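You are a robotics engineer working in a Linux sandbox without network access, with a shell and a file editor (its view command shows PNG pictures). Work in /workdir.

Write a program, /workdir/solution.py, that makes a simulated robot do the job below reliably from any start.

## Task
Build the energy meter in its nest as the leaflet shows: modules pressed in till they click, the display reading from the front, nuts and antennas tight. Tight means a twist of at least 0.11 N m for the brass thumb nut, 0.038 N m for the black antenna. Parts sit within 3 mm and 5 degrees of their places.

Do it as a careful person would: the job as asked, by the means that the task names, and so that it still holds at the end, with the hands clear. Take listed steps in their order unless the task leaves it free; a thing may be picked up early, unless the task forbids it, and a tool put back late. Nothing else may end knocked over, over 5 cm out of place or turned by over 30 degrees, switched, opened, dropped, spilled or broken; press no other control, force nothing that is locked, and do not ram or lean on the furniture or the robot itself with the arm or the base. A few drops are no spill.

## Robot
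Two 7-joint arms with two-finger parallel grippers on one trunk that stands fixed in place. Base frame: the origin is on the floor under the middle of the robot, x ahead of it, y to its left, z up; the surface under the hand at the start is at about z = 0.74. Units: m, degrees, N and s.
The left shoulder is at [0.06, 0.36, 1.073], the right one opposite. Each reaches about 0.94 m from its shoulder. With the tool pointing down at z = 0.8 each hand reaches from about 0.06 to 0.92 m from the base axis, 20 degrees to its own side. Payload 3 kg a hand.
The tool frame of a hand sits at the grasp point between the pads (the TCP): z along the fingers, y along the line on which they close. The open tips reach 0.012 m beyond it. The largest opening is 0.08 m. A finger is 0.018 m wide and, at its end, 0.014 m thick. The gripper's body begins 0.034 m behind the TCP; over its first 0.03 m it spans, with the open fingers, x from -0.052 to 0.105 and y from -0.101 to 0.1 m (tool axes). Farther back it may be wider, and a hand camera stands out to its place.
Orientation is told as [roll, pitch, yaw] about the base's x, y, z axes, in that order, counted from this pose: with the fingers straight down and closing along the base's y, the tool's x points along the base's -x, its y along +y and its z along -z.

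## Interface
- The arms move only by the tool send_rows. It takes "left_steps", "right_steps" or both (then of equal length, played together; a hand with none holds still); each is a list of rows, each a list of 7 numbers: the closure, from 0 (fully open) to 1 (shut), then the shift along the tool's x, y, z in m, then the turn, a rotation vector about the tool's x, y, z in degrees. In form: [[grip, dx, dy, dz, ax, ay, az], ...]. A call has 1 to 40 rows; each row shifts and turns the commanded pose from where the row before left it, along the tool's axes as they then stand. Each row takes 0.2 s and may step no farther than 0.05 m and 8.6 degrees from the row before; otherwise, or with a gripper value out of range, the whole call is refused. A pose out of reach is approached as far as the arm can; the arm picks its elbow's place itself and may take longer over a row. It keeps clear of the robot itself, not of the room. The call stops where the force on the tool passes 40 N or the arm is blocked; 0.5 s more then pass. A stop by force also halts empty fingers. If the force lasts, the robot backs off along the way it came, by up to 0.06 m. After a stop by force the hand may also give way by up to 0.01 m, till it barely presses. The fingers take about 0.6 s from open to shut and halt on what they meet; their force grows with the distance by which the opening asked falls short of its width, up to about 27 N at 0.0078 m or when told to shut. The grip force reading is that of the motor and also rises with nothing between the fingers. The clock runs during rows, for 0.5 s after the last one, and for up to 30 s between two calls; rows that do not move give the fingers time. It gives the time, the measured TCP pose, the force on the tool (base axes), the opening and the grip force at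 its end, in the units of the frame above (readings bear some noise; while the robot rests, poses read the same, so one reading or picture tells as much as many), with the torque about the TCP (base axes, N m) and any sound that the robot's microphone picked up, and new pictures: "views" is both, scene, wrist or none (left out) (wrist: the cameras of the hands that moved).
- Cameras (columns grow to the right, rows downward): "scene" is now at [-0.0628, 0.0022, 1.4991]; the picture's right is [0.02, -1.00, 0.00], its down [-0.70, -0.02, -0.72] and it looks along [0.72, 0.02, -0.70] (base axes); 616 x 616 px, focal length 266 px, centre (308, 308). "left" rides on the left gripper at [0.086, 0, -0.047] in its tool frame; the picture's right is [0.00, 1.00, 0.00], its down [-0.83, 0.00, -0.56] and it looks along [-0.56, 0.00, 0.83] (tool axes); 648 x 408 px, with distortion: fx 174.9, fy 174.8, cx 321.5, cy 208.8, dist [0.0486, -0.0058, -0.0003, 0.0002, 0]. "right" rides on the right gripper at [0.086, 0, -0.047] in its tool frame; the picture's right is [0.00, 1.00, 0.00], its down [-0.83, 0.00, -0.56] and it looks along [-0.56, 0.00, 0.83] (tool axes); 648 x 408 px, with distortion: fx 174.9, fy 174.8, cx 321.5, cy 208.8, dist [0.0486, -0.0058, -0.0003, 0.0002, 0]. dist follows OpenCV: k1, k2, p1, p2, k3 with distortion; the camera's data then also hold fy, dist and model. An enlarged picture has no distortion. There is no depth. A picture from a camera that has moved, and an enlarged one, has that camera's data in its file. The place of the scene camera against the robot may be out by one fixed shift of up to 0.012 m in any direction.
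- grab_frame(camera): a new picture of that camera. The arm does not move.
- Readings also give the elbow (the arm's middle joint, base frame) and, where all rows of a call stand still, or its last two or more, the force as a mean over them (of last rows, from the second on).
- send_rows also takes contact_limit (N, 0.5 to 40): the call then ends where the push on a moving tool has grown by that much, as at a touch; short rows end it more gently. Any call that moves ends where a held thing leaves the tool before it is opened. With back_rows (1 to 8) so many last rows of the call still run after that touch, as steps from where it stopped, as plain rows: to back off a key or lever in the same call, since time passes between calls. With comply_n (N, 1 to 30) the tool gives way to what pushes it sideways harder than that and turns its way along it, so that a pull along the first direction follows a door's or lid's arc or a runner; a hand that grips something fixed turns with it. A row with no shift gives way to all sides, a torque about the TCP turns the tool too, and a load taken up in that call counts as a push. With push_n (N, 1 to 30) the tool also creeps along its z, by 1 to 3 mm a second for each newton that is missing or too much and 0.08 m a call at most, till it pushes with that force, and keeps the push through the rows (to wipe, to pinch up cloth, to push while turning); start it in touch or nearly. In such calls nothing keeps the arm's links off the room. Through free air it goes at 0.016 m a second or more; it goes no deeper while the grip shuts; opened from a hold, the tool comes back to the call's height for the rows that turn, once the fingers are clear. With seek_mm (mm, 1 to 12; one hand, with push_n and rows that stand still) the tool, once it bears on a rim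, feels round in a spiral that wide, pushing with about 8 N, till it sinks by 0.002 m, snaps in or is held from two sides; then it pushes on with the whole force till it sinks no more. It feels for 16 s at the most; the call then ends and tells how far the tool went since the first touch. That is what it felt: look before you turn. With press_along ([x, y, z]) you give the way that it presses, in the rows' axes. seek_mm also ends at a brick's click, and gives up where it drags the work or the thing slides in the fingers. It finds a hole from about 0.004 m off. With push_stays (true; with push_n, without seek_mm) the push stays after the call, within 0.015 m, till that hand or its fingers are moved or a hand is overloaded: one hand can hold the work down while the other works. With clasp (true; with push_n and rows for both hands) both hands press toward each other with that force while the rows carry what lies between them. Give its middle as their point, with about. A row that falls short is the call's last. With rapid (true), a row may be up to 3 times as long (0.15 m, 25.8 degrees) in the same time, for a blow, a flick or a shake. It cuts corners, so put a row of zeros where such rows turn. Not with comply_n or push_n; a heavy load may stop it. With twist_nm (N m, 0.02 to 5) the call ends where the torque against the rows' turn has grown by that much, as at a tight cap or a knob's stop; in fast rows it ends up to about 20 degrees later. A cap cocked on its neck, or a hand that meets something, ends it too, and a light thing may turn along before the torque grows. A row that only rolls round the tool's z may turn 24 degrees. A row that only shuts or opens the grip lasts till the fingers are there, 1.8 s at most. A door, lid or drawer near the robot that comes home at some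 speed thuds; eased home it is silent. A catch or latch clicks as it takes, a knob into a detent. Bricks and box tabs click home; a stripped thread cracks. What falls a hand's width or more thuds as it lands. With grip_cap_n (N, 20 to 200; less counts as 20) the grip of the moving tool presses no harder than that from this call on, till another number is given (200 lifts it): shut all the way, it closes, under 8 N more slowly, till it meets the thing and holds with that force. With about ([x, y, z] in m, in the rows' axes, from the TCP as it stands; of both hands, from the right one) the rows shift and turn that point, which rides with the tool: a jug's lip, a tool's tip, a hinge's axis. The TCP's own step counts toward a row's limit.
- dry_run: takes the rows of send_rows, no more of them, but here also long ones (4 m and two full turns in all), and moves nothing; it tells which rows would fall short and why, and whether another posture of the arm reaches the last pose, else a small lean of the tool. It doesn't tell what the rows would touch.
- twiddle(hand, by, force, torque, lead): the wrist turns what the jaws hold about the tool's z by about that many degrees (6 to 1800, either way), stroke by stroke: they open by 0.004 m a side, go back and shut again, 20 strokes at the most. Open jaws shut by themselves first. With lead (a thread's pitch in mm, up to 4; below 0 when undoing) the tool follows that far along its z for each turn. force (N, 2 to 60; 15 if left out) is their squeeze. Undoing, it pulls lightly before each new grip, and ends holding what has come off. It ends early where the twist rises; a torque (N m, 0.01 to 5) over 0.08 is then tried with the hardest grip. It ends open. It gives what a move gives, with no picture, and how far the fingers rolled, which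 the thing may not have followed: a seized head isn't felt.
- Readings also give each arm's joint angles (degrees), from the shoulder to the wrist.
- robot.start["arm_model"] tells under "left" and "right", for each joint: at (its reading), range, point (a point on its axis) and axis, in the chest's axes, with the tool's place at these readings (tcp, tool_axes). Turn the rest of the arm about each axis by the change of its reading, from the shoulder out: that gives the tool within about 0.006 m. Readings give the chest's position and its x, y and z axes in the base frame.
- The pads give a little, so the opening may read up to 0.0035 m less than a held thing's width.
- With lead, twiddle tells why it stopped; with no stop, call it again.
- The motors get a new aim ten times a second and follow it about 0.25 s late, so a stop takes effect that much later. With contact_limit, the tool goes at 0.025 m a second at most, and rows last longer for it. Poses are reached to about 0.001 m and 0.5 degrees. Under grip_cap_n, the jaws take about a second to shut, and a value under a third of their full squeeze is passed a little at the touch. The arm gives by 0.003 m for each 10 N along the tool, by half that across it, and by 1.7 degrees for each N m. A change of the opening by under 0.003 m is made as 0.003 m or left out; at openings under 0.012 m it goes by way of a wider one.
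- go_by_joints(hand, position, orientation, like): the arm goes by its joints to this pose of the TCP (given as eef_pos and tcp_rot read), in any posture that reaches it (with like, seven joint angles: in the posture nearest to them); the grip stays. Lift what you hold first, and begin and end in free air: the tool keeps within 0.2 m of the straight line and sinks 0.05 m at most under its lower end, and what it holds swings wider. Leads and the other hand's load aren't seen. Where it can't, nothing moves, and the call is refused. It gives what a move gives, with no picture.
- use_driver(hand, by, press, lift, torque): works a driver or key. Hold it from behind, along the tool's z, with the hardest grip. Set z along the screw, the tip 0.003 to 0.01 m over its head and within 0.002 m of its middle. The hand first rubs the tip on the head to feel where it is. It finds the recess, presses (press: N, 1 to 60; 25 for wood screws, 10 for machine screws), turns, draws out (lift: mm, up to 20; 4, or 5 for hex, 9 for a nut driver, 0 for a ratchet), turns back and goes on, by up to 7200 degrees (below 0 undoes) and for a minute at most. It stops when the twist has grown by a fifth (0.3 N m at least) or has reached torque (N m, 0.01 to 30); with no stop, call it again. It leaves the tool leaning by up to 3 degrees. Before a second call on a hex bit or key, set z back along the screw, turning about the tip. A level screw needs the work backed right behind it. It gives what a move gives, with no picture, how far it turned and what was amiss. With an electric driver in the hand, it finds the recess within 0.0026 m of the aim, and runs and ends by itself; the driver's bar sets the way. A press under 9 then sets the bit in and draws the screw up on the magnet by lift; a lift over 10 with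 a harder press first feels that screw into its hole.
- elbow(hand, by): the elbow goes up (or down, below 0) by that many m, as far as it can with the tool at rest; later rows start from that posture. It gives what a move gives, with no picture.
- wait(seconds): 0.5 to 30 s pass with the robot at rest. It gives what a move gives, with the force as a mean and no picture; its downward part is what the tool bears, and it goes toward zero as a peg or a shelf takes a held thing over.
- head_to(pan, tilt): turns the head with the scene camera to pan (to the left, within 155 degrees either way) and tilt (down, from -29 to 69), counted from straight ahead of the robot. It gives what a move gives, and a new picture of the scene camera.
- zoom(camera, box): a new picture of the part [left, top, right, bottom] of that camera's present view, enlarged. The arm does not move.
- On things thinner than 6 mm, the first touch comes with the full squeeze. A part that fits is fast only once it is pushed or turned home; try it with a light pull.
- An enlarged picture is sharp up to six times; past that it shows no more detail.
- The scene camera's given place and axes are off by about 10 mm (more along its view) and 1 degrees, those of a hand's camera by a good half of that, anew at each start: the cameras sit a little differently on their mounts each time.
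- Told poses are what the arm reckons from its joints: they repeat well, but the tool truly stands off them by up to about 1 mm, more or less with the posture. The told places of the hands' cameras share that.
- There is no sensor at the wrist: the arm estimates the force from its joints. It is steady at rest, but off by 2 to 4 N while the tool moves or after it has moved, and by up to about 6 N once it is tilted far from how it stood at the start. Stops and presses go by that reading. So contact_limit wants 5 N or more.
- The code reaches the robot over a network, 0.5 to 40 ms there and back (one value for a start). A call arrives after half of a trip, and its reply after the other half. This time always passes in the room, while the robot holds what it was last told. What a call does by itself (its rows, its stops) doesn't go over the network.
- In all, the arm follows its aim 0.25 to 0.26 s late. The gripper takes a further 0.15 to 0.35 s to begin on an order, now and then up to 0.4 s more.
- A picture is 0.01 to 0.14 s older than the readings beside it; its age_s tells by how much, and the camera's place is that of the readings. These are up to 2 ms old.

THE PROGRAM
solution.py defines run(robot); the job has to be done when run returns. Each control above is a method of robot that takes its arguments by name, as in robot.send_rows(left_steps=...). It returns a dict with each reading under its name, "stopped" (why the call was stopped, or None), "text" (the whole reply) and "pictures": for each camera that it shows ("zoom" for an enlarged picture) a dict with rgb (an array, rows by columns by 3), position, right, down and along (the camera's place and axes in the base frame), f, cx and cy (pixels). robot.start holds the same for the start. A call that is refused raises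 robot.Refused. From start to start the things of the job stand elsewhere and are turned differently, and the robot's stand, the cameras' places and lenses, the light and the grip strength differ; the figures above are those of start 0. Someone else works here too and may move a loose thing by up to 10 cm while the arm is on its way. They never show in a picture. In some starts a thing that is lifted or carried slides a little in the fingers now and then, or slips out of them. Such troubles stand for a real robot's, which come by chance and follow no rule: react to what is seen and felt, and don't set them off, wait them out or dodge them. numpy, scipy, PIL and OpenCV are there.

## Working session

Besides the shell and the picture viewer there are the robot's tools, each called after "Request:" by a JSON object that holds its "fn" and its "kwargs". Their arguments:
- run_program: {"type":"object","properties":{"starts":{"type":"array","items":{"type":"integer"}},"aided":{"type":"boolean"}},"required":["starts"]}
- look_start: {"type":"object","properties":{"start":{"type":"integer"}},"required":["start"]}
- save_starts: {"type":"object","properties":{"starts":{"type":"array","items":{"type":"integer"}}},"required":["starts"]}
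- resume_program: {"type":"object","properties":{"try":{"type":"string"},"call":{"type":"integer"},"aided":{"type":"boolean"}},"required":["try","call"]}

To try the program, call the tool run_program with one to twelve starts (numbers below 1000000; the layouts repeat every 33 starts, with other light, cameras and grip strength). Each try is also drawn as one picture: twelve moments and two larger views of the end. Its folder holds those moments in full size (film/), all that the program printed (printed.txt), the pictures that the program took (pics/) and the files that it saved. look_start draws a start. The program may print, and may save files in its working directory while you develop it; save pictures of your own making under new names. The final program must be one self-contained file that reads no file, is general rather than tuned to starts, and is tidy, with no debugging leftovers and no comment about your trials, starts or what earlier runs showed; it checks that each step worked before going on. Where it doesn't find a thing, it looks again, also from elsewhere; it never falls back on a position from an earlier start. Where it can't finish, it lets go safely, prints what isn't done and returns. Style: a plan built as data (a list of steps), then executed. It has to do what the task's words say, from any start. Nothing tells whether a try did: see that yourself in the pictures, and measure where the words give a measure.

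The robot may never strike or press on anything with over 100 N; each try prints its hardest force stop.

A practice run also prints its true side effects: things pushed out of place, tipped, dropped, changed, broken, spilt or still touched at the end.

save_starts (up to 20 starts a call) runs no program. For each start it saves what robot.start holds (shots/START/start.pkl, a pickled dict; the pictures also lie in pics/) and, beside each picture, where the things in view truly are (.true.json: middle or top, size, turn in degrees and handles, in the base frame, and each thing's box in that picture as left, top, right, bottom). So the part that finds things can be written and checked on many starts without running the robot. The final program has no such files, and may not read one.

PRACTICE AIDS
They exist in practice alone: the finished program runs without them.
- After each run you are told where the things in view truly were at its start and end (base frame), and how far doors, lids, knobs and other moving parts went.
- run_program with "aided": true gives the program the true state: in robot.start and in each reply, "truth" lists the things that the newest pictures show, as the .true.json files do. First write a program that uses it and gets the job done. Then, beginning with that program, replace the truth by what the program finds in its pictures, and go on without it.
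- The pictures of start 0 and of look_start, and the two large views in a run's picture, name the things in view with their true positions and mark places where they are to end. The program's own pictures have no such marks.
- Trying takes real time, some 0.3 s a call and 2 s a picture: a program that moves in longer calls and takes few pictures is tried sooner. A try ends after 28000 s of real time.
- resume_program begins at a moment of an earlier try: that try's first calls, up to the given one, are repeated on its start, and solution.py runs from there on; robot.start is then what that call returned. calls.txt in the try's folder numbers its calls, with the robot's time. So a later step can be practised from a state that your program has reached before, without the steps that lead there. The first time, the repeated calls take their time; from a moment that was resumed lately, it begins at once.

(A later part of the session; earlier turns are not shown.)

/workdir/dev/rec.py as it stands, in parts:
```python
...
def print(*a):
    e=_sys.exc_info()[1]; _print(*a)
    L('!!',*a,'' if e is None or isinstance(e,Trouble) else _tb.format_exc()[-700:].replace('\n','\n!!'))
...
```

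```bash
cd /workdir/dev; cat src/60_planning.py; cat t_feas.py
```

```text
# ---------------------------------------------------------------- planning grasps and moves

ROOM = 3.2  # between an open finger and the part that it is about to take
UTMOST = 1.25  # the strain beyond which a pose is not even tried


@dataclass
class Grasps:
    """Ways to hold a kind of part: the tool's poses in its frame, their widths and costs, and which suit fitting it."""
    poses: np.ndarray
    widths: np.ndarray
    costs: np.ndarray
    straight: np.ndarray


def turning_anchors(half, tool):
    """Where a leaning tool may take a block of these half sizes and stay off the floor, before and after a quarter turn."""
    ups = np.sign(-tool[:3, 2]) * [1, 0, 1]
    finger, hand = (-(corners(tool @ solid) * ups).min(0) for solid in (FINGER, HAND))
    return [ups * np.maximum(np.maximum(finger + 0.9 + room, hand + 2 + 2 * room) - half, 0) for room in (0.5, 0.95, 2)]


@cache
def grasps_for(kind):
    rows = [(top @ shift(0, 0, -bite) @ turn("y", lean) @ DOWN @ half_turn @ shift(0, 0, -TIP), width, 0.1 * rank + abs(lean) / 40, not lean)
            for rank, (top, width, bite) in enumerate(kind.grips) for half_turn in HALF_TURNS
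            for lean in (kind.leans if kind.flat and bite > 6 else (0,))]
    for frame in [] if kind.flat else [np.eye(4), turn("x", 90)] + [turn("z", 90)] * (not kind.round):
        half = np.abs(apply(inv(frame), kind.hull)).max(0)
        line_contact = kind.round and frame[2, 2] > 0.5
        face = spots(np.arange(-1, 1.1) if line_contact else np.arange(0.5 - half[0], half[0]), 0, np.arange(0.5 - half[2], half[2]))
        anchors = spots((-6, -3, 0, 3, 6), 0, np.arange(-3, 4) * max(3.0, half[2] / 3.5))
        for side, lean in itertools.product((0, 90, 180, 270) if half[1] < 25 else (), (0, 12, -12, 24, -24, 35, -35, 37, -37)):
            tool = turn("y", side + lean) @ DOWN @ shift(0, 0, -7)
            for anchor in [*anchors] * (abs(lean) < 36) + turning_anchors(half, tool) * (abs(lean) > 30):
                pose = shift(*anchor) @ tool
                x, _, z = apply(inv(pose), face).T
                hold = np.sum((np.abs(x) < PAD_HALF - 0.5) & (z > PAD_TOP) & (z < TIP - 1)) / (33 if line_contact else 140)
                if hold > 0.36 and z.min() > -28 and anchor @ pose[:3, 2] < 1:
                    cost = 0.1 + 0.8 * max(1 - hold, 0) + 0.02 * abs(x.mean()) + 0.3 * (kind.round and not line_contact)
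                    rows += [(half_turn @ frame @ pose if frame[2, 2] > 0.5 else frame @ half_turn @ pose, 2 * half[1], cost, False)
                             for half_turn in HALF_TURNS]
    return Grasps(*map(np.array, zip(*rows)))


def hand_costs(arms, tools, gaps, obstacles):
    """What it costs each arm to have its tool at each pose with the fingers that far open; infinite where it can't."""
    costs = np.full((len(arms), len(tools)), np.inf)
    usable = np.flatnonzero((tools[:, 2, 2] < -np.cos(np.radians(57))) & (np.abs(tools[:, 2, 1]) < 0.56))
    strain = np.array([arm.strain(tools[usable]) for arm in arms])
    usable, strain = usable[strain.min(0) < UTMOST], strain[:, strain.min(0) < UTMOST]
    room = np.zeros(len(usable))
    for gap in np.unique(gaps[usable]):
        some = gaps[usable] == gap
        room[some] = clearance(tools[usable[some], None] @ fingers(gap), obstacles) - 0.9
    clear = room > -0.8
    room[clear] = np.minimum(room[clear], (clearance(tools[usable[clear], None] @ HAND, obstacles) - 2) / 2)
    cost = 0.5 * strain ** 2 + 0.5 * np.exp(-np.abs(room) / 1.5) + 0.5 * (1 + tools[usable, 2, 2]) + tools[usable, 2, 1] ** 2
    cost += (2 + 8 * (strain - 1)) * (strain > 1) + (2 - 3 * room) * (room < 0)
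    costs[:, usable] = np.where((strain < UTMOST) & (room > -0.8), cost, np.inf)
    return costs


@dataclass
class Move:
    """A part is taken by an arm whose tool stands at grasp in the part's frame, and brought to the goal.

    In a rough move it is not known how exactly the part sits in the fingers.
    """
    arm: Arm
    grasp: np.ndarray
    width: float
    goal: np.ndarray
    last: bool
    cost: float
    rough: bool = False


def plan_move(arms, kind, pose, target, fitting, stages, obstacles):
    """The first move of the cheapest way to bring a part to its target; on the way it may be set down at stages.

    For fitting, the last move must hold the part straight from above.
    """
    grasps = grasps_for(kind)

    def costs(poses, only=slice(None)):
        tools = np.array(poses)[:, None] @ grasps.poses[only]
        gaps = np.broadcast_to(grasps.widths[only] + 2 * ROOM, tools.shape[:2]).ravel()
        out = np.full((len(poses), len(arms), len(grasps.poses)), np.inf)
        out[..., only] = hand_costs(arms, tools.reshape(-1, 4, 4), gaps, obstacles).reshape(len(arms), len(poses), -1).swapaxes(0, 1)
        return out

    def cheapest(start_costs, goals, goal_costs, last):
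        total = start_costs.min(0) + grasps.costs + goal_costs.min(0) + 1
        a, g = np.unravel_index(total.argmin(), total.shape)
        variant = inv(pose) @ starts[start_costs[:, a, g].argmin()]
        goal = goals[goal_costs[:, a, g].argmin()] @ inv(variant)
        return Move(arms[a], variant @ grasps.poses[g], grasps.widths[g], goal, last, total[a, g])

    starts, targets = [squared(kind, pose) @ alike for alike in kind.alike], [target @ alike for alike in kind.alike]
    start_costs, target_costs = costs(starts), costs(targets, grasps.straight if fitting else slice(None))
    start_costs += 0.15 * np.array([arm.parked for arm in arms])[:, None]
    moves = [cheapest(start_costs, targets, target_costs, True)]
    for floor in stages if start_costs.min() < np.inf else ():
        if min(move.cost for move in moves) < (2.8 if len(moves) == 1 else 3 + len(moves) / 2):
            break
        faces = LEVEL if kind.flat else [face for face in FACES if not kind.round or abs(face[2, 1]) < 0.5]
        stops = [[resting(kind, turn("z", yaw) @ turn("y", tilt) @ face, floor) for face in faces for yaw in range(0, 360, 30)]
                 for tilt in kind.tilts]
        stop_costs, onward = np.array([costs(poses) + abs(tilt) / 25 for poses, tilt in zip(stops, kind.tilts)]), target_costs.min(0)
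        for _ in range(3):
            rest = (stop_costs[0] + grasps.costs + onward).min(axis=(1, 2))[:, None, None] + 1
            onward = np.minimum(onward, (stop_costs + rest).min((0, 1)))
        moves.append(cheapest(start_costs, np.concatenate(stops), np.concatenate(stop_costs + rest), False))
    return min(moves, key=lambda move: move.cost)


def plan_rough_move(arms, kind, pose, stages, obstacles):
    """A move for a part whose faces no hand gets at: it is taken anyhow, as if it were round, and brought to a stage."""
    hull = kind.hull @ pose[:3, :3].T
    radius, half = np.hypot(*hull.T[:2]).max(), hull[:, 2].max()
    grips = [(shift(z=half) @ turn("x", roll), 2 * radius, bite) for roll in (0, 8, -8, 16, -16) for bite in (8.5, 6.5)]
    proxy = Kind(kind.name, np.array([box(radius, radius, half)]), None, None, LEVEL, SPINS, grips, flat=True, leans=(*kind.leans, 34, -34, 40, -40))
    frame = shift(*pose[:3, 3])
    for floor in [] if kind.flat else stages:
        move = plan_move(arms, proxy, frame, resting(proxy, np.eye(4), floor), False, [], obstacles)
        if move.cost < np.inf:
            return replace(move, grasp=inv(pose) @ frame @ move.grasp, goal=move.goal @ inv(frame) @ pose, last=False, rough=True)
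    return None


def plan_stroke(arm, grasp, solid, floor, stroke, obstacles):
    """The tool's pose at which the foot of the antenna that it holds is behind a solid, ready for a stroke that draws it along."""
    rod, foot = inv(grasp) @ ANTENNA.solid, apply(inv(grasp), (0, 0, -38))
    leans = [tool_pose(floor + 6 * UP, *angles) @ shift(*-foot) for angles in spots(range(-180, 180, 15), range(-50, 51, 10), range(-40, 41, 10))]
    tools = np.concatenate([shift(*-behind * unit(stroke)) @ leans for behind in range(14, 42, 3)])
    tools = tools[arm.strain(tools) < 1.05]
    gaps = clearance(tools[:, None] @ rod, solid)
    tools = tools[(gaps > 2) & (gaps < 6)]
    room = np.min([clearance(shift(*share * stroke) @ tools[:, None] @ np.concatenate([HAND, fingers(12), rod]), obstacles[2:])
                   for share in (0, 0.5, 1)], axis=0)
    if room.max(initial=0) < 4:
        raise Trouble("the antenna does not get behind the part")
    return tools[np.argmin(arm.strain(tools) ** 2 + 2 * tools[:, 2, 2] + 9 * np.exp(-room / 4))]


def routes(arm, goal, solid, obstacles, lowest):
    """Low ways up, across and down to the goal on which the hand with this solid keeps well clear; the easy ones come first."""
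    start, hard = arm.aim, []
    inward = unit((arm.shoulder - (start + goal)[:3, 3] / 2) * [1, 1, 0])
    for pull in (0, 50, 110, 180, -70):
        for height in np.arange(max(min(start[2, 3], goal[2, 3]), lowest), 1150, 15):
            way = [raised(pose, max(height - pose[2, 3], 0)) for pose in (start, goal)]
            if pull:
                poses = arm.between(*way, 20)
                way.insert(1, shift(*pull * inward) @ poses[(len(poses) - 1) // 2])
            poses = np.array([way[0], *(pose for a, b in itertools.pairwise(way) for pose in arm.between(a, b, 20))])
            if clearance(poses[:, None] @ solid, obstacles).min() > 14:
                strain = arm.strain(poses)
                way = [b for a, b in itertools.pairwise([start, *way, goal]) if max(apart(a, b)) > 0.1] or [goal]
                if strain.max() < max(0.85, strain[0] + 0.05, strain[-1] + 0.05):
                    yield way
                else:
                    hard.append((strain.max(), way))
                break
    yield from (way for _, way in sorted(hard, key=lambda entry: entry[0]))


def viewpoint(arms, point, distance, yaw, slant, obstacles, earlier):
    """An arm and a pose from which its camera sees the point: with about that yaw and slant, and unlike the earlier views."""
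    options = spots(np.arange(-180, 180, 20), (0, -15, -30, 15), (5, 20, 35))
    tools = np.array([tool_pose((0, 0, 0), yaw + swing, pitch) for swing, pitch, _ in options])
    rays = tools[:, :3, 2] * np.cos(np.radians(options[:, 2:])) - tools[:, :3, 0] * np.sin(np.radians(options[:, 2:]))
    tools[:, :3, 3] = point - distance * rays - tools[:, :3, :3] @ CAMERA_AT
    solid = np.concatenate([HAND, fingers(30), fingers(FULL_GAP)])
    blocked = [hidden(point[None], point - distance * ray, obstacles)[0] for ray in rays]
    cost = np.abs(options[:, 0]) / 60 + np.abs(options[:, 1]) / 60 + np.abs(np.degrees(np.arccos(-rays[:, 2])) - slant) / 20
    cost += sum(np.maximum(50 - angle(rays, point - view.eye), 0) / 10 for view in earlier)
    cost = np.where(clearance(tools[:, None] @ solid, obstacles) > 15, cost + 3 * np.array(blocked), np.inf)
    strain = np.array([arm.strain(tools) for arm in arms])
    cost = np.where(strain < 0.9, cost + strain + 2 * np.arange(len(arms))[:, None], np.inf)
    a, i = np.unravel_index(cost.argmin(), cost.shape)
    if cost[a, i] < np.inf:
        return arms[a], tools[i]
    if distance > 350:
        raise Trouble("no hand's camera gets a view of the place")
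    return viewpoint(arms, point, 1.25 * distance, yaw, slant, obstacles, earlier)


import sys,time
from st import *
cv2.setNumThreads(1)
rng=np.random.default_rng(int(sys.argv[1])); N=int(sys.argv[2])
job=state('025_start27',3); rods=[p for p in job.loose if p.kind is ANTENNA]; B0=job.bench
class Did(Exception): pass
def did(w):
    def f(*a): raise Did(w)
    return f
job.put_aside=did('aside'); job.attempt=2
def fetch(rod,target,f): job.move=Move(job.arms[1],grasps_for(ANTENNA).poses[0],12,target,True,1); job.held=rod
def travel(arm,goal): raise Did('rake' if list(routes(arm,goal,np.concatenate([HAND,fingers(12),inv(job.move.grasp)@ANTENNA.solid]),job.obstacles(),0)) else 'noroute')
job.fetch=fetch; job.travel=travel; job.check_hold=lambda:0; job.arms[1].settle=lambda:0; job.choose=lambda k:rods[0]
job.arms[1].aim=tool_pose((450,-200,900))
zones={'bin':lambda:(rng.uniform(-140,200),rng.uniform(-371,-358)),'strip':lambda:(rng.uniform(148,162),rng.uniform(-220,120)),'corr':lambda:(rng.uniform(145,270),rng.uniform(-360,-215))}
res={}
for i in range(N):
    job.held=None
    job.bench=shift(rng.choice([645,695]),rng.choice([-60,-10,40,90,140]),740); job.leaflet=shift(176,rng.uniform(-10,45),0)
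    z=rng.choice(list(zones)); kind=(TRANSFORMER,TRANSFORMER,SPACER)[rng.integers(3)]
    rest=FACES[rng.choice([1,1,1,4,2,0,3])] if kind is TRANSFORMER else FACES[rng.choice([0,0,0,1])]
    job.loose=[]; g=job.ground(); p=apply(job.bench,(*zones[z](),0))
    pose=resting(kind,turn('z',rng.uniform(0,360))@rest,g.under(p))
    if clearance((raised(pose,0.3)@kind.solid)[None],job.obstacles())[0]<0: continue
    part=Part(kind,pose); job.loose=[part]; t=time.time()
    step=[s for s in PLAN if s.kind is kind][0]
    try: m=job.next_move(part,job.nest@shift(*step.at),True); r='rough' if m.rough else 'ok' if m.cost<7 else 'dear'
    except Did as e: r=str(e)
    except Trouble as e: r='FAIL'
    res.setdefault((z,kind.name),{}).setdefault(r,0); res[z,kind.name][r]+=1
    if r in('FAIL','noroute'): print(r,z,kind.name,job.bench[:2,3],'leaflet %.0f'%job.leaflet[1,3],D(inv(job.bench)@pose),'%.0fs'%(time.time()-t),flush=True)
for k in sorted(res): print(str(k[0]),k[1],res[k])
```

```bash
cd /workdir/dev; cat src/70_workplace.py
```

```text
# ---------------------------------------------------------------- keeping track of the workplace

SEEN = 0.24  # the least match at which a picture is taken to show a part
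CLEAR = 0.52  # the least match at which one picture is enough to tell how a small part lies
STOCK = {POWER: 1, LOGIC: 1, COVER: 1, TRANSFORMER: 3, NUT: 4, ANTENNA: 2, SUPPLY: 1, DISPLAY: 1, RADIO: 1, SPACER: 4}


class Part:
    """A part's pose and its latest close pictures; belief holds, for each of its guises, the evidence that it lies so."""

    def __init__(self, kind, pose):
        self.kind, self.frame = kind, pose
        self.belief = np.zeros(len(kind.guises))
        self.views, self.setbacks = [], 0

    @property
    def pose(self):
        return self.frame @ self.kind.guises[self.belief.argmax()]

    @pose.setter
    def pose(self, pose):
        self.frame = pose @ inv(self.kind.guises[self.belief.argmax()])

    @property
    def solid(self):
        return self.pose @ self.kind.solid

    @property
    def sure(self):
        return len(self.belief) == 1 or np.diff(np.sort(self.belief))[-1] > 0.3

    @property
    def look(self):
        """The kind with all the edges that the part is known to show."""
        return MARKED.get(self.kind, self.kind) if self.sure else self.kind

    def found_at(self, pose):
        """Take a new pose; what is known of the mark is kept if the part has not moved."""
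        nearest = min((pose @ guise @ alike for guise in self.kind.guises for alike in self.kind.alike),
                      key=lambda variant: apart(variant, self.pose)[1])
        if self.kind.round:
            nearest = nearest @ turn("z", rotvec(inv(nearest) @ self.pose)[2])
        distance, turned = apart(nearest, self.pose)
        if distance < 8 and turned < 20:
            self.pose = nearest
        else:
            self.frame, self.belief = pose, 0 * self.belief
        if self.kind is TRANSFORMER:
            self.belief += [0.25 * (abs((self.frame @ guise)[:3, 2] @ pose[:3, 2]) > 0.7) for guise in self.kind.guises]

    def read_mark(self, *views):
        if self.kind.mark is not None:
            self.belief += [sum(mark_evidence(self.kind, view, self.frame @ guise) for view in views) for guise in self.kind.guises]


class Workplace:
    """Knows where the bench and the parts are, and moves the arms among them."""

    def __init__(self, robot):
        self.arms = [Arm(robot, "left"), Arm(robot, "right")]
        self.head = Camera(robot, "scene")
        self.loose, self.fitted, self.last_seen = [], [], {}
        self.attempt = self.catches = 0
        self.held = self.move = None
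        self.bench, self.leaflet = None, LEAFLET_ON_BENCH

    @property
    def nest(self):
        return self.bench @ NEST_ON_BENCH

    def obstacles(self, *but):
        parts = [part.solid for part in self.loose + self.fitted if part not in (*but, self.held)]
        return np.concatenate([self.bench @ FIXTURES, self.bench @ self.leaflet @ LEAFLET, self.nest @ NEST.solid, *parts])

    def ground(self, but=None):
        solids = [part.solid for part in self.fitted + [part for part in self.loose if part.kind.flat and part is not but]]
        return Ground(self.bench, self.nest @ NEST.solid[:1], *solids)

    def missing(self, kind):
        return STOCK[kind] - sum(part.kind is kind for part in self.loose + self.fitted)

    def lose(self, part, place):
        """Strike a part that is not where it should be off the list, and note where to look for it."""
        self.loose = [other for other in self.loose if other is not part]
        self.last_seen[part.kind] = self.ground().under(place)
        self.held = None

    def way(self, arm, goal):
        """A clear way to the goal for an arm's tool that stands up to a dry run; the other arm makes room first."""
        for other in self.arms:
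            if other is not arm and not other.parked and goal is not arm.park:
                self.travel(other, other.park)
        load = [inv(self.move.grasp) @ self.held.kind.solid] if self.held and arm is self.move.arm else []
        lowest = self.bench[2, 3] + 110 if apart(arm.aim, goal)[0] > 120 and not load else 0
        for attempt in range(2):
            if attempt:
                arm.unwind()
            for way in routes(arm, goal, np.concatenate([HAND, fingers(arm.gap), *load]), self.obstacles(), lowest):
                if arm.manages(way):
                    return way
        arm.shunned.append(goal)
        raise Trouble(f"the {arm.name} arm has no way to its goal")

    def travel(self, arm, goal):
        distance, turned = apart(arm.aim, goal)
        if distance > 4 or turned > 2:
            arm.go(*self.way(arm, goal), step=30 if self.held else 45)
            arm.straighten()
        elif distance > 0.05 or turned > 0.05:
            arm.go(goal)

    def park(self):
        for arm in self.arms:
            self.travel(arm, arm.park)

    def picture(self, arm, points, but=None):
        """A picture of the points from an arm's camera, with all that may hide them."""
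        view = arm.look(points)
        view.screen = np.concatenate([view.screen, self.obstacles(but)[2:]])
        return view

    def visit(self, arms, point, distance, yaw, slant, but=None, earlier=()):
        """Bring a camera to where it sees the point, and from another side than the earlier views; the arm that carries it."""
        arm, pose = viewpoint(arms, point, distance, yaw, slant, self.obstacles(but), earlier)
        self.travel(arm, pose)
        arm.settle()
        return arm

    def take_bearings(self):
        """Calibrate the cameras, and find the mat, the nest and the leaflet."""
        for arm in self.arms:
            arm.retire()
        for arm in self.arms:
            arm.go(tool_pose((520, arm.side * 200, 1000), 0, 30))
            arm.calibrate()
            arm.retire()
        seen = self.find_mat()
        self.bench = shift(*seen[:2, 3], TABLE_HEIGHT) @ turn("z", heading(seen))
        self.bench = self.find_nest(self.arms[0], 60, 330, -90, 20, 0.02)[1] @ inv(NEST_ON_BENCH)
        left, right = (self.true_up(arm) for arm in self.arms)
        self.bench = shift(*(left + right)[:3, 3] / 2) @ turn("z", (heading(left) + heading(right)) / 2)
        told = camera_pose(self.head.lens)
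        self.head.error = inv(told) @ self.bench @ inv(seen) @ told

    def find_mat(self):
        """The pose of the bench as the head's camera sees it."""
        _, whole = self.head.zoom(np.zeros(2), self.head.size)
        hsv = cv2.cvtColor(whole.rgb * np.float32(0.6 / np.median(whole.rgb, axis=(0, 1))), cv2.COLOR_RGB2HSV)
        labels, _ = ndimage.label(colour((195, 235), (0.3, 0.75))(hsv))
        rows, columns = np.nonzero(labels == np.bincount(labels.ravel())[1:].argmax() + 1)
        centre, sides, yaw = cv2.minAreaRect(np.float32(whole.at_height(np.c_[columns, rows], TABLE_HEIGHT + 8)[:, :2]))
        bench = shift(*centre, TABLE_HEIGHT) @ turn("z", wrap(yaw + 90 * (sides[0] > sides[1]), 180)) @ shift(-MAT[0, 3], 0, 0)
        _, view = self.head.zoom(*self.head.frame(camera_pose(self.head.lens), corners(bench @ box(190, 400, 0))))
        slid = [shift(*depth * unit(bench[:3, 3] - view.eye)) @ bench for depth in range(-90, 91, 15)]
        fit = best(fit_pose([view], seen_edges(bench_edges), start, [30, 30, 15, 1, 1, 2], (12, 8, 5, 3, 2, 2))
                   for pose in slid for start in likeliest(view, bench_edges, pose, 40, 5, np.arange(-3, 4))[:3])
        if fit.share < 0.5:
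            raise Trouble("the mat is not to be seen")
        self.head.balance(view, apply(fit.pose, ON_MAT), MAT_COLOUR)
        return fit.pose

    def find_nest(self, arm, reach, distance, yaw, slant, tilt):
        """The poses of an arm's tool and of the nest, which lies within reach mm and tilt degrees of where it is taken to be."""
        self.visit([arm], self.nest[:3, 3], distance, yaw, slant)
        view = arm.look(corners(self.nest @ box(105 + reach, 45 + reach, (0, 60))))
        fit = best(fit_pose([view], seen_edges(nest_edges), start, [5, 5, 3, 0.02, 0.02, 2], (5, 3, 2, 1.2, 0.8, 0.8))
                   for start in likeliest(view, nest_edges, self.nest, reach, 2, (-2, 0, 2))[:6])
        if fit.share < 0.68:
            raise Trouble("the nest is not to be seen")
        arm.camera.balance(view, apply(fit.pose @ inv(NEST_ON_BENCH), ON_MAT), MAT_COLOUR)
        return view.tool, fit_pose([view], seen_edges(nest_edges), fit.pose, [3, 3, 3, tilt, tilt, 2], (1.2, 0.8, 0.6, 0.5)).pose

    def true_up(self, arm):
        """Turn a camera's mounting about the fingers till it shows the nest level and in one place from all sides; the bench's pose."""
        sights = [self.find_nest(arm, 12, 240, yaw * arm.side, slant, 2) for yaw, slant in ((-90, 5), (-90, 45), (0, 45))]

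        def nest(x):
            return shift(*x[3:6]) @ self.nest @ turn("z", x[6])

        def misfit(x):
            seen = [tool @ spin(x[:3]) @ inv(tool) @ pose for tool, pose in sights]
            return np.r_[x[:3] / 0.4, *(np.r_[(pose - nest(x))[:3, 3] / 0.4, rotvec(pose @ inv(nest(x))) / 0.2] for pose in seen)]

        x = least_squares(misfit, np.zeros(7), loss="soft_l1").x
        arm.camera.error = inv(arm.mount()) @ spin(x[:3]) @ arm.mount() @ arm.camera.error
        return nest(x) @ inv(NEST_ON_BENCH)

    def overview(self):
        """A sharp picture of the whole table from the head's camera."""
        self.park()
        told = camera_pose(self.head.lens)
        tiles = [self.bench @ shift(x, y, 0) @ box(185, 165, 0) for x, y, _ in spots((-210, 140), (-290, 0, 290), 0)]
        return mosaic([self.head.zoom(*self.head.frame(told, corners(tile)))[1] for tile in tiles])

    def find_leaflet(self, view):
        fit = best(fit_pose([view], seen_edges(leaflet_edges), start, [5, 5, 0.1, 0.02, 0.02, 1], (5, 3, 2, 2))
                   for start in likeliest(view, leaflet_edges, self.bench @ LEAFLET_ON_BENCH, 80, 4, np.arange(-7, 8))[:12])
        if fit.share < 0.45:
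            raise Trouble("the leaflet is not to be seen")
        return fit.pose

    def survey(self):
        """Find the leaflet and all loose parts."""
        view, ground = self.overview(), Ground(self.bench)
        self.leaflet = inv(self.bench) @ self.find_leaflet(view)
        self.loose, places = [], blobs(view, ground)
        for kind, count in STOCK.items():
            self.loose += [Part(kind, fit.pose) for fit in detect(kind, view, ground, places, self.obstacles()[2:])[:count]]

    def lookouts(self, place):
        """Pictures in which to search: round a place if one is given, then of all the table, from the head and from the hands."""
        def from_above(point, yaw, slant):
            arm = self.visit(self.handiest(point), point, 330, yaw, slant)
            return arm.look(corners(shift(*point) @ box(140, 140, 0)))

        if place is not None:
            yield from_above(place, 0, 15)
        yield self.overview()
        if place is not None:
            yield from_above(place, 150, 30)
        for point in apply(self.bench, spots((0, 220, -250), (-270, 0, 270), 0)):
            yield from_above(point, 0, 10)

    def search(self, kind):
        """Look for a missing part till one stands up to a close look."""
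        tried = [part.pose[:3, 3] for part in self.loose + self.fitted if part.kind is kind]
        known = np.reshape(tried, (-1, 3))
        for view in self.lookouts(self.last_seen.pop(kind, None)):
            ground = self.ground()
            fits = [fit for fit in detect(kind, view, ground, blobs(view, ground), self.obstacles()[2:]) if fit.share > SEEN
                    and all(np.linalg.norm(np.cross(unit(fit.pose[:3, 3] - view.eye), place - view.eye)) > 8 for place in tried)]
            for fit in fits[:3]:
                part = Part(kind, fit.pose)
                if self.recognize(part) and np.all(np.linalg.norm(known - part.pose[:3, 3], axis=1) > 10):
                    self.loose.append(part)
                    return
                tried.append(fit.pose[:3, 3])

    def handiest(self, place):
        """The arms, first the one that gets to a place with more ease."""
        return sorted(self.arms, key=lambda arm: arm.strain(tool_pose(place)[None])[0] - 0.001 * arm.side * place[1] + 0.4 * arm.parked)

    def regard(self, part, place, slant):
        """Take one more close picture of the place where a loose part is thought to be."""
        arm = self.visit(self.handiest(place), place, 130 + part.kind.radius, 70 * self.attempt, slant, part, part.views)
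        part.views.append(self.picture(arm, corners(shift(*place) @ box(*3 * [0.8 * part.kind.radius + 14])), part))

    def recognize(self, part):
        """Find a loose part's pose from close by, in doubt from two sides; whether it is there."""
        kind, ground, least = part.kind, self.ground(part), SEEN
        self.regard(part, part.pose[:3, 3], 45 if kind is ANTENNA else 28)
        fit = locate(kind, part.views[0], ground, part.pose[:3, 3], 14)
        if not kind.flat and (0.05 < fit.share < CLEAR or not ground.plain(fit.pose[:3, 3])):
            self.regard(part, fit.pose[:3, 3], 35)
            fit, least = triangulate(kind, part.views, fit.pose), 1.15 * SEEN
        if fit.share < least:
            return False
        part.found_at(fit.pose)
        part.read_mark(*part.views)
        part.pose = ground.settled(kind, part.pose)
        return True

    def inspect(self, part):
        """Find a loose part's pose, and the side with its mark."""
        if not part.views and not self.recognize(part):
            self.lose(part, part.pose[:3, 3])
            raise Trouble(f"the {part.kind.name} is not where it was seen")
        for i in np.argsort(-part.belief, kind="stable"):
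            top, place = (part.frame @ part.kind.guises[i])[:3, 2], part.pose[:3, 3]
            if not part.sure and abs(top[2]) < 0.7:
                yaw = np.degrees(np.arctan2(-top[1], -top[0]))
                self.look_again(self.visit(self.handiest(place), place, 130 + part.kind.radius, yaw, 52, part), part)

    def close_up(self, arm, part):
        return self.picture(arm, corners(part.pose @ box(*(np.abs(part.kind.hull).max(0) + 7))), part)

    def look_again(self, arm, part):
        """Improve what is known of a loose part by a picture from where the arm rests."""
        part.views = [*part.views[:2], view := self.close_up(arm, part)]
        fit = refine(part.look, view, part.pose)
        if doubt := SEEN / 3 < fit.share < CLEAR and not part.kind.flat:
            fit = triangulate(part.kind, part.views, part.pose)
        if fit.share < SEEN:
            self.lose(part, part.pose[:3, 3])
            raise Trouble(f"the {part.kind.name} has been moved")
        if doubt:
            part.found_at(fit.pose)
        else:
            part.pose = fit.pose
        part.read_mark(*part.views[0 if doubt else -1:])
        part.pose = self.ground(part).settled(part.kind, part.pose)
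```

```bash
cd /workdir/dev; cat src/80_job.py
```

```text
# ---------------------------------------------------------------- the job

@dataclass
class Step:
    """What is done with a part: its place in the nest's frame, how far above that it first meets the meter, and its thread."""
    action: str
    kind: Kind = None
    at: tuple = None
    entry: float = 0.0
    torque: float = 0.0
    lead: float = 0.0
    turns: float = 0.0

    def __str__(self):
        return f"{self.action.replace('_', ' ')} {self.kind.name if self.kind else ''}".strip()


PLAN = [
    Step("take_bearings"),
    Step("survey"),
    Step("set_aside", ANTENNA),
    Step("lay", POWER, (0, 0, 6.4), 52.2),
    Step("press", SUPPLY, (-54, 0, 14.4), 4.5),
    *(Step("press", TRANSFORMER, (x, 0, 15.9), 4.5) for x in (-22, 2, 26)),
    *(Step("lay", SPACER, (*stud, 18.4), 50.6) for stud in STUDS),
    Step("lay", LOGIC, (0, 0, 32), 26.6),
    Step("press", DISPLAY, (-48, 0, 38.5), 4.5),
    Step("press", RADIO, (22, 0, 38.2), 4.5),
    Step("lay", COVER, (-15, 0, 50), 25),
    *(Step("screw", NUT, (*stud, 56.5), 7, 0.11, 0.8, 6) for stud in STUDS),
    *(Step("screw", ANTENNA, (*post, 74), 5.5, 0.038, 0.7, 3) for post in POSTS),
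]
STAGES = spots((-205, -265, -325), np.arange(-240, 241, 60), 0)
ASIDE = spots(np.arange(-350, -159, 20), np.arange(-460, 461, 20), 0)
NEAR_ENOUGH = 156.0  # along the bench's x: a small part that lies here is just clear of the mat
PROBES = [shift(x, y) for x, y in ((0, 0), (0, 0), (0, -1.1), (0, 1.1), (-1.1, 0), (1.1, 0), (-1, -1), (1, 1), (-1, 1), (1, -1))]
HOVER = 40.0
TRIES = 14


class Job(Workplace):
    """Carries out the steps of the plan."""

    def strain_over(self, places):
        """How hard it is for the better arm to take something that stands at each of the places."""
        return np.min([arm.strain(np.array([tool_pose(place + 30 * UP) for place in places])) for arm in self.arms], axis=0)

    def stages(self, part):
        """Free places on the front of the table, first those that are near, easy to reach and have room round them."""
        places = apply(self.bench, STAGES)
        room = free_room(places, self.obstacles(part)[2:])
        cost = np.linalg.norm(places - part.pose[:3, 3], axis=1) - 4 * room + 1000 * np.maximum(self.strain_over(places) - 0.8, 0)
        free = (room > part.kind.radius + (5 if part.kind.flat else 25)) & (STAGES[:, 0] - part.kind.radius > TABLE_EDGE)
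        return [places[i] for i in np.argsort(cost) if free[i]]

    def choose(self, kind):
        """The loose part of a kind that stands most in the way, unless it is harder to get at than another."""
        if self.missing(kind):
            self.search(kind)
        parts = [part for part in self.loose if part.kind is kind]
        if not parts:
            raise Trouble(f"no {kind.name} is to be seen")
        return min(parts, key=lambda part: (part.setbacks, np.linalg.norm(part.pose[:3, 3] - self.nest[:3, 3])))

    def fetch(self, part, target, fitting):
        """Take a part so that it can be put at the target, if need be by setting it down and taking it anew."""
        for _ in range(9):
            self.inspect(part)
            move = self.next_move(part, target, fitting)
            if move and self.reach_for(part, move):
                self.take(part, move)
                if move.last:
                    return
                self.set_down(move.goal)
        raise Trouble(f"the {part.kind.name} does not come to lie right")

    def next_move(self, part, target, fitting):
        """The next move of a part toward the target; None where another part had to be put out of the way first."""
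        def exact(*but):
            return plan_move(self.arms, part.kind, part.pose, target, fitting, stages, self.obstacles(part, *but))

        def rough(*but):
            return plan_rough_move(self.arms, part.kind, part.pose, stages, self.obstacles(part, *but))

        def distance(other):
            return min(np.linalg.norm((other.pose - pose)[:3, 3]) for pose in (part.pose, target)) - other.kind.radius

        def good(move):
            return move and move.cost < np.inf and not (far and move.arm.strain(part.pose @ move.grasp[None])[0] > 1)

        stages = self.stages(part)[:6]
        small = not part.kind.flat and part.kind is not ANTENNA
        far = small and apply(inv(self.bench), part.pose[:3, 3])[0] > NEAR_ENOUGH + 25
        near = sorted((other for other in self.loose if other is not part and not other.setbacks and distance(other) < 110), key=distance)[:4]
        for plan in (exact, rough):
            if good(move := plan()):
                return move
            part.setbacks += 1
            for others in [[other] for other in near] + [near] * (len(near) > 1):
                if good(plan(*others)):
                    return self.put_aside(others[0])
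        self.forgive()
        if far or small and self.attempt > 1:
            self.rake(part)
        raise Trouble(f"no hand gets at the {part.kind.name} where it was")

    def rake(self, part):
        """Draw a part that no hand gets at nearer, with the foot of an antenna."""
        floor, rod = self.ground().under(part.pose[:3, 3]), self.choose(ANTENNA)
        length = np.clip(apply(inv(self.bench), floor)[0] - NEAR_ENOUGH, 25, 70) + 4
        strokes = np.array([-length * (self.bench @ turn("z", a))[:3, 0] for a in (0, 10, -10, 20, -20, 30, -30)])
        stroke = strokes[free_room(floor + strokes, self.obstacles(part)[2:]).argmax()]
        self.fetch(rod, shift(*floor + (-220, 0, 110)), True)
        arm = self.move.arm
        arm.settle()
        self.check_hold()
        start = plan_stroke(arm, self.move.grasp, part.solid, floor, stroke, self.obstacles(part))
        self.travel(arm, raised(start, 30))
        arm.feel(start, 8)
        arm.feel(shift(*stroke) @ arm.aim, 8)
        arm.go(raised(arm.aim, 30), step=10)
        self.loose.remove(part)
        self.last_seen[part.kind] = floor + stroke
        self.set_down(rod.pose)

    def reach_for(self, part, move):
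        """Bring the open fingers over a part; whether it lies the way that the move was planned for."""
        arm, planned = move.arm, part.pose
        arm.opening = min(move.width + 2 * ROOM, FULL_GAP)
        for pose in (move.goal, part.pose):
            self.way(arm, pose @ move.grasp)
        self.travel(arm, raised(part.pose @ move.grasp, HOVER))
        arm.settle()
        self.look_again(arm, part)
        return np.all(np.array(apart(planned, part.pose)) < (10 if part.kind.flat else 5, 8))

    def take(self, part, move):
        arm, tool, part.views = move.arm, part.pose @ move.grasp, []
        arm.go(raised(tool, HOVER - 3))
        touched = arm.feel(tool, 9)
        if arm.pose[2, 3] - tool[2, 3] > (2 if touched else 4):
            arm.shunned.append(tool)
            raise Trouble(f"the fingers do not get down to the {part.kind.name}")
        if touched:
            arm.go(raised(arm.pose, 0.8))
        arm.settle()
        move.grasp = move.grasp @ shift(*apply(inv(tool), arm.pose[:3, 3]) * [1, 0, 1])
        arm.grip(0, rows=3)
        self.held, self.move = part, move
        if not self.holds():
            arm.shunned.append(tool)
            raise Trouble(f"the fingers missed the {part.kind.name}")
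        arm.go(raised(arm.aim, 25), step=10)
        if not move.rough and not -4 < arm.gap - move.width < 1.5:
            move.rough = True
            raise Trouble(f"the {part.kind.name} sits askew in the fingers")

    def holds(self):
        return self.move.arm.gap > 3

    def check_grip(self):
        if not self.holds():
            raise Trouble(f"the {self.held.kind.name} has slipped from the fingers")

    def check_hold(self):
        """Find how the held part sits in the fingers; the picture that shows it."""
        arm, part = self.move.arm, self.held
        self.check_grip()
        view = self.picture(arm, corners(arm.pose @ inv(self.move.grasp) @ box(*(np.abs(part.kind.hull).max(0) + 7))))
        fit = held_pose(part.look, view, view.tool @ inv(self.move.grasp))
        if fit.share < 0.25:
            self.move.rough = True
            raise Trouble(f"the {part.kind.name} sits askew in the fingers")
        self.move.grasp = inv(fit.pose) @ view.tool
        return view

    def release(self):
        arm, part = self.move.arm, self.held
        part.pose = arm.pose @ inv(self.move.grasp)
        self.held = None
        arm.grip(min(max(self.move.width, arm.gap) + 2 * ROOM, FULL_GAP), rows=3)
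        arm.go(raised(arm.aim, 25), step=10)

    def set_down(self, goal):
        move = self.move
        self.travel(move.arm, raised(goal @ move.grasp, 20))
        move.arm.settle()
        if not move.rough:
            self.check_hold()
        move.arm.feel(raised(goal @ move.grasp, -3 if move.rough else -0.8), 6, step=2)
        self.check_grip()
        self.release()

    def put_back(self):
        """Lay the held part on a stage, the way up that it lay when it was taken, or else back where it lay."""
        part, move = self.held, self.move
        goals = np.array([resting(part.kind, spin @ squared(part.kind, part.pose), floor) @ inv(squared(part.kind, part.pose)) @ part.pose
                          for floor in self.stages(part) for spin in SPINS[::2]] + [part.pose])
        costs = hand_costs([move.arm], goals @ move.grasp, np.full(len(goals), move.width + 2 * ROOM), self.obstacles())[0]
        costs[-1] = 99
        self.set_down(goals[np.argmin(costs + np.arange(len(goals)) / 120)])

    def set_aside(self, step):
        """Stand the antennas well away from everything else, for near the nest they block the hands."""
        while np.linalg.norm((part := self.choose(step.kind)).pose[:3, 3] - self.nest[:3, 3]) < 150:
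            self.put_aside(part)

    def put_aside(self, part):
        """Bring a part to a free place that is within reach, and far from the stages and from parts of other kinds."""
        places, room = apply(self.bench, ASIDE), max(part.kind.radius + 6, 45)
        others = np.concatenate([[self.bench @ box((-330, 0), 150, 40)], *(other.solid for other in self.loose if other.kind is not part.kind)])
        cost = (900 * np.maximum(self.strain_over(places + 40 * UP) - 0.72, 0) - free_room(places, others) - 0.3 * np.abs(ASIDE[:, 1])
                + 40 * np.maximum(room - np.minimum(free_room(places, self.obstacles(part)[2:]), ASIDE[:, 0] - TABLE_EDGE), 0))
        self.fetch(part, resting(part.kind, turn("z", heading(part.pose)), places[cost.argmin()]), False)
        self.set_down(self.move.goal)

    def approaches(self, step):
        """Fetch a part and, a few times over, hold it just above its place; each time, the tool's pose at which it is home."""
        base = Part(NEST, self.nest)
        if step.action == "press" or step.kind is ANTENNA:
            base = [part for part in self.fitted if part.kind in (POWER, LOGIC)][-1]
        self.fetch(self.choose(step.kind), self.nest @ shift(*step.at), True)
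        for _ in range(3):
            home = self.align(step, base)
            yield home
            self.move.arm.go(raised(home, step.entry + 5), step=10)
        raise Trouble(f"the {step.kind.name} does not go into its place")

    def align(self, step, base):
        """Bring the held part over its place on the base, by pictures of both; the tool's pose at which it is home."""
        move, arm, pose, views = self.move, self.move.arm, base.pose, []
        place, whole = inv(base.pose) @ move.goal, box(97, 34, (0, 57 * (base.kind is NEST)))

        def noted(view):
            view.screen = np.concatenate([view.screen, view.tool @ inv(move.grasp) @ step.kind.solid])
            return view

        if step.kind.flat:
            self.travel(arm, shift(*self.bench[:3, :3] @ (-110, 0, step.entry + 20)) @ move.goal @ move.grasp)
            arm.settle()
            self.check_hold()
            views.append(noted(self.picture(arm, corners(pose @ whole))))
        for _ in range(3):
            self.travel(arm, raised(pose @ place @ move.grasp, step.entry + 6))
            arm.settle()
            seen = [noted(self.check_hold())] + (views or [noted(self.picture(arm, corners(pose @ whole)))])
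            pose = fit_pose(seen, seen_edges(base.kind.edges), base.pose, [1.5, 1.5, 1, 0.1, 0.1, 0.5], (2.5, 1.5, 1, 0.6, 0.4)).pose
            home = pose @ place @ move.grasp
            if angle(home[:3, 2], -UP) > 4 or step.kind.round and np.linalg.norm((home - pose @ place)[:2, 3]) > 2:
                raise Trouble(f"the {step.kind.name} has turned in the fingers")
            if apart(arm.pose, raised(home, step.entry + 6))[0] < 3:
                break
        arm.go(raised(home, step.entry + 4))
        arm.settle()
        return home

    def over(self, home):
        """How far the working hand is above the pose at which its part is home."""
        return self.move.arm.pose[2, 3] - home[2, 3]

    def count_in(self, part):
        part.pose = self.move.goal
        self.loose.remove(part)
        self.fitted.append(part)

    def check_place(self, part):
        """See that a part lies in its place: from where the hand is, and failing that from other sides."""
        arm, part.pose = self.move.arm, self.move.goal
        arm.settle()
        for yaw in (None, 0, 120):
            if yaw is not None:
                arm = self.visit(self.handiest(part.pose[:3, 3]), part.pose[:3, 3], 130 + part.kind.radius, yaw, 28, part)
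            fit = refine(part.look, self.close_up(arm, part), part.pose)
            if fit.share > SEEN / 2 and (max(apart(fit.pose, part.pose)) < 3.5 or not part.kind.flat):
                return
        raise Trouble(f"the {part.kind.name} is not seen in its place")

    def lay(self, step):
        """Lower a part over the studs till it rests on what is under it."""
        if step.kind is SPACER and self.missing(SPACER) and self.slid_home(step):
            return
        for home in self.approaches(step):
            arm, part = self.move.arm, self.held
            if self.thread(step, home):
                for _ in range(4):
                    arm.feel(raised(arm.aim, home[2, 3] - 1 - arm.aim[2, 3]), 10)
                    arm.settle()
                    self.check_grip()
                    if self.over(home) < 2.5:
                        self.release()
                        self.check_place(part)
                        return self.count_in(part)

    def slid_home(self, step):
        """Whether a missing part is on its stud, as it is if it has slipped from the fingers right over it."""
        part = Part(step.kind, self.nest @ shift(*step.at))
        self.regard(part, part.pose[:3, 3], 40)
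        fit = refine(part.kind, part.views[0], part.pose)
        if home := fit.share > 1.6 * SEEN and apart(fit.pose, part.pose)[0] < 3:
            self.fitted.append(part)
        return home

    def thread(self, step, home):
        """Bring the held part down over the tips of the studs, after each catch a little to another side; whether it went on."""
        arm, grasp = self.move.arm, self.move.grasp
        for _ in range(4):
            aim = PROBES[self.catches % len(PROBES)] @ home
            if self.catches:
                arm.go(raised(aim, step.entry + 4))
            arm.feel(raised(aim, step.entry - 5), 10, step=1.5)
            arm.settle()
            caught = self.over(home) > step.entry - 3
            if caught or step.kind.flat:
                self.check_hold()
            swung = apart(grasp, self.move.grasp)[1] > 2
            if not caught and not swung:
                return True
            self.catches += 1
            if swung:
                break
            arm.go(raised(arm.aim, 4))
        return False

    def press(self, step):
        """Press a module into its socket till it clicks: in the fingers, and failing that with their tips."""
        for home in self.approaches(step):
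            arm, part = self.move.arm, self.held
            arm.clicked = False
            arm.feel(home, 7, step=1)
            arm.push(28, seek_mm=3)
            self.check_grip()
            if arm.clicked or self.over(home) < 2:
                self.release()
                if not arm.clicked:
                    self.press_top(arm, part)
                return self.count_in(part)

    def press_top(self, arm, part):
        top = raised(part.pose, part.kind.hull[:, 2].max() + TIP)[:3, 3]
        touching = tool_pose(top, tool_angles(arm.aim)[0])
        arm.opening = 2
        arm.go(raised(touching, 8), step=4)
        arm.feel(raised(touching, -3), 7, step=1.5)
        arm.push(30)
        arm.go(raised(arm.aim, 25), step=10)
        if not arm.clicked:
            raise Trouble(f"the {part.kind.name} does not click")

    def screw(self, step):
        """Set a nut or an antenna on its thread and turn it till it is tight."""
        for home in self.approaches(step):
            arm, part = self.move.arm, self.held
            arm.feel(home, 5, step=1)
            arm.push(8, seek_mm=2)
            self.check_grip()
            if self.over(home) < step.entry - 0.6:
                self.held, part.pose = None, arm.pose @ inv(self.move.grasp)
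                rolled = self.tighten(step, part, home)
                if rolled > 0.6 * 360 * step.turns:
                    arm.rise(25)
                    return self.count_in(part)
                arm.twist(-rolled - 720, 1.4 * step.torque, -step.lead)
                arm.grip(0, rows=3)
                self.held = part

    def tighten(self, step, part, home):
        """Turn a part till it has stood up to its torque twice running; how far the fingers rolled."""
        arm = self.move.arm
        start, rolled, stops = arm.pose[:3, 3], 0, 0
        for _ in range(10):
            seated = stops or rolled > 360 * (step.turns + 1)
            turned, tight = arm.twist(300 if seated else 900, (1.2 if seated else 1.4) * step.torque, step.lead)
            if arm.gap < self.move.width:
                self.lose(part, start)
                raise Trouble(f"the {part.kind.name} has fallen off its thread")
            rolled, stops = rolled + turned, stops + 1 if tight else 0
            if stops == 2:
                return rolled
            height = max(start[2] - step.lead * rolled / 360, home[2, 3])
            arm.play(arm.path([tool_pose((*start[:2], height), tool_angles(arm.aim)[0])], 10))
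        raise Failure(f"the {step.kind.name} does not get tight")

    def recover(self):
        """Lift the hands clear, and lay down what is still held."""
        for part in self.loose:
            part.views = []
        for arm in self.arms:
            if not arm.parked:
                arm.settle()
                if self.held and arm is self.move.arm and not self.holds():
                    self.lose(self.held, arm.pose[:3, 3])
                arm.rise(np.clip(TABLE_HEIGHT + 120 - arm.aim[2, 3], 5, 60))
        if self.held:
            self.put_back()

    def forgive(self):
        for arm in self.arms:
            arm.shunned.clear()

    def carry_out(self, step):
        """Do a step, and after trouble try it again; whether it got done."""
        self.forgive()
        self.catches = 0
        for self.attempt in range(TRIES):
            try:
                if self.attempt:
                    self.recover()
                getattr(self, step.action)(*[step] * bool(step.kind))
                return True
            except Exception as trouble:
                print(f"{step}: {trouble}")
                if isinstance(trouble, Failure):
                    break
        return False

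    def withdraw(self):
        """Leave the work with empty hands."""
        for attempt in range(0 if self.bench is None else 3):
            try:
                if attempt or self.held:
                    self.recover()
                return self.park()
            except Exception as trouble:
                print(f"withdraw: {trouble}")


def run(robot):
    job = Job(robot)
    undone = list(itertools.dropwhile(job.carry_out, PLAN))
    job.withdraw()
    print("Not done: " + ", ".join(map(str, undone)) if undone else "The meter is built.")
```

```bash
cd /workdir; nproc; free -g | head -2; ls runs | tail -30; ls runs/025_start31 runs/025_start31/pics | head -60; cat dev/d_exp.py; cat dev/smoke.py; cat dev/lq
```

```text
2
               total        used        free      shared  buff/cache   available
Mem:               3           0           3           0           0           3
023_start4
023_start5
023_start6
023_start7
023_start9
024_start0
024_start10
024_start11
024_start12
024_start13
024_start14
024_start15
024_start16
024_start17
024_start18
024_start19
024_start2
025_start20
025_start21
025_start22
025_start23
025_start24
025_start25
025_start26
025_start27
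025_start28
025_start29
025_start30
025_start31
028_start31
runs/025_start31:
calls.pkl
calls.txt
film
film.png
fits.pkl
log.txt
pics
printed.txt
solution.py
state_0.pkl
v0007.view
v0007_2.view
v0015.view
v0015_4.view
v0022.view
v0026.view
v0030.view
v0034.view
v0050.view
v0050_10.view
v0058.view
v0058_12.view
v0065.view
v0069.view
v0073.view
v0077.view
v0093.view
v0093_18.view
v0101.view
v0101_20.view
v0108.view
v0112.view
v0116.view
v0120.view
v0136.view
v0136_26.view
v0144.view
v0144_28.view
v0151.view
v0155.view
v0159.view
v0163.view
v0179.view
v0179_34.view
v0187.view
v0187_36.view
v0194.view
v0199.view
v0203.view
v0207.view
v0223.view
v0223_42.view
v0231.view
v0231_44.view
v0239.view
v0243.view
v0247.view
v0251.view
v0268.view
def _pictures(job,part,tag):
    place=part.pose[:3,3]
    for yaw,slant,dist in ((0,28,130+part.kind.radius),(90,10,125),(180,52,130),(-90,70,130)):
        try:
            arm=job.visit(job.handiest(place),place,dist,yaw,slant,part); v=job.close_up(arm,part); _rec(tag,_kn(part.kind),[v],part.pose,share=slant/100)
        except Trouble as e: L('  no view',e)
def _pose_it(job,step):
    part=_chaos['part']; floor=job.stages(part)[0]
    job.fetch(part,resting(part.kind,_chaos['attitude'],floor),False); job.set_down(job.move.goal)
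    _pictures(job,part,_chaos['tag']); truths(job,part.kind.name.split()[-1])
def _cycle(job,step):
    part=job.choose(step.kind) if not job.missing(step.kind) else None
    if part is None:
        before=list(job.loose); job.choose(step.kind); part=[p for p in job.loose if p not in before]
        if not part: raise Trouble('the dropped part was not found')
        part=part[0]; L('  FOUND',D(part.pose)); _chaos['part']=part
    elif _chaos.get('part') in job.loose: part=_chaos['part']
    _chaos['part']=part
    job.fetch(part,job.nest@shift(*step.at),True); job.check_hold(); L('  GOT',step)
    _chaos['when']=lambda job:True
    try: job.travel(job.move.arm,raised(job.move.goal@job.move.grasp,step.entry+6))
    except Trouble as e: L('  dropped',e)
    _chaos['when']=lambda job:False
    job.recover(); truths(job,part.kind.name.split()[-1])
Job.pose_it=_pose_it; Job.cycle=_cycle
def posed(job,kind,attitude,tag,part=None):
    _ts[0]=_time.time(); _chaos.update(part=part or job.choose(kind),attitude=attitude,tag=tag); L('EXP',tag); job.carry_out(Step('pose_it',kind)); return _chaos['part']
def cycles(job,indices):
    for n,i in enumerate(itertools.cycle(indices)):
        _ts[0]=_time.time(); snap(job,f'c{n}'); L('CYCLE',n,PLAN[i])
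        if not job.carry_out(replace(PLAN[i],action='cycle')):
            L('!! GAVE UP'); k=PLAN[i].kind; _chaos['part']=None
            if job.missing(k): STOCK[k]-=1
def run(robot):
    job=Job(Rec(robot)); n=which(robot); _chaos['job']=job; _rnd.seed(n+100); t=_time.time()
    def limited(indices):
        global _LIMIT
        _LIMIT=min(_LIMIT,t+55*60); cycles(job,indices)
    try:
        if n==0: steps(job,0,3); limited([16,19])
        elif n==2: steps(job,0,4); limited([8,8,11,11,5,5,7,7,4,4])
        elif n==19:
            _chaos['when']=lambda job:_rnd.random()<(0.0 if job.held.kind.flat else 0.15)
            L('RESULT',steps(job,0,22))
        else: L('RESULT',steps(job,0,22))
        job.withdraw()
    except _Out: pass
# replays the recorded replies of a run against solution.py as far as the calls go alike (crash test only)
import pickle,runpy,os,sys,glob,numpy as np
os.makedirs('/tmp/smoke',exist_ok=True); os.chdir('/tmp/smoke')
st=pickle.load(open('/workdir/shots/0/start.pkl','rb'))
class R:
    start=st
    class Refused(Exception): pass
    def __getattr__(s,n):
        def f(**k): raise s.Refused('smoke '+n)
        return f
runpy.run_path('/workdir/solution.py')['run'](R())
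print(open('log.txt').read()[-1500:] if os.path.exists('log.txt') else '')
#!/bin/bash
# lq RUN FROMCALL TOCALL [extra grep -v]
awk -v a=$2 -v b=$3 '$1>=a && $1<=b' /workdir/runs/$1/log.txt | grep -v "fit \|  nest\|lsq\|trued\|  mark\|elbow\|SNAP\|^ *File\|${4:-zzzz}" | sed 's/the commanded pose is now the measured one//; s/send_rows //; s/ \+/ /g; s/cycle [a-z ]*: //; s/ *F \[[^]]*\]//; s/off \[.*//; s/moved \[.*//; s/^ *\([0-9]*\) [0-9]*s/\1/; s/{.contact_limit.: \([0-9]*\)}/cl\1/; s/stopped in row \([0-9]*\) ([a-z]* hand):/r\1/; s/\(w [0-9.]\{4\}\)[0-9]*/\1/; s/\.0\b//g; s/\[ /[/g; s/\. / /g; s/\.\]/]/g; s/thumb //;s/ module//' | cut -c1-${W:-150}
```

```bash
cd /workdir; ls runs/025_start31/pics | head -12; python3 - <<'E'
import cv2,glob,numpy as np
fs=sorted(glob.glob('runs/025_start31/pics/*'))
fs=[f for f in fs if f.endswith(('.png','.jpg'))]
print(len(fs)); 
ims=[cv2.resize(cv2.imread(f),(400,300)) for f in fs[:8]]
print(fs[:8])
while len(ims)<8: ims.append(ims[0]*0)
cv2.imwrite('/tmp/m.png',np.vstack([np.hstack(ims[:4]),np.hstack(ims[4:8])]))
E
```

```text
000_left.json
000_left.png
000_right.json
000_right.png
000_scene.json
000_scene.png
004_zoom.json
004_zoom.png
008_zoom.json
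008_zoom.png
014_zoom.json
014_zoom.png
135
['runs/025_start31/pics/000_left.png', 'runs/025_start31/pics/000_right.png', 'runs/025_start31/pics/000_scene.png', 'runs/025_start31/pics/004_zoom.png', 'runs/025_start31/pics/008_zoom.png', 'runs/025_start31/pics/014_zoom.png', 'runs/025_start31/pics/018_zoom.png', 'runs/025_start31/pics/020_zoom.png']
```

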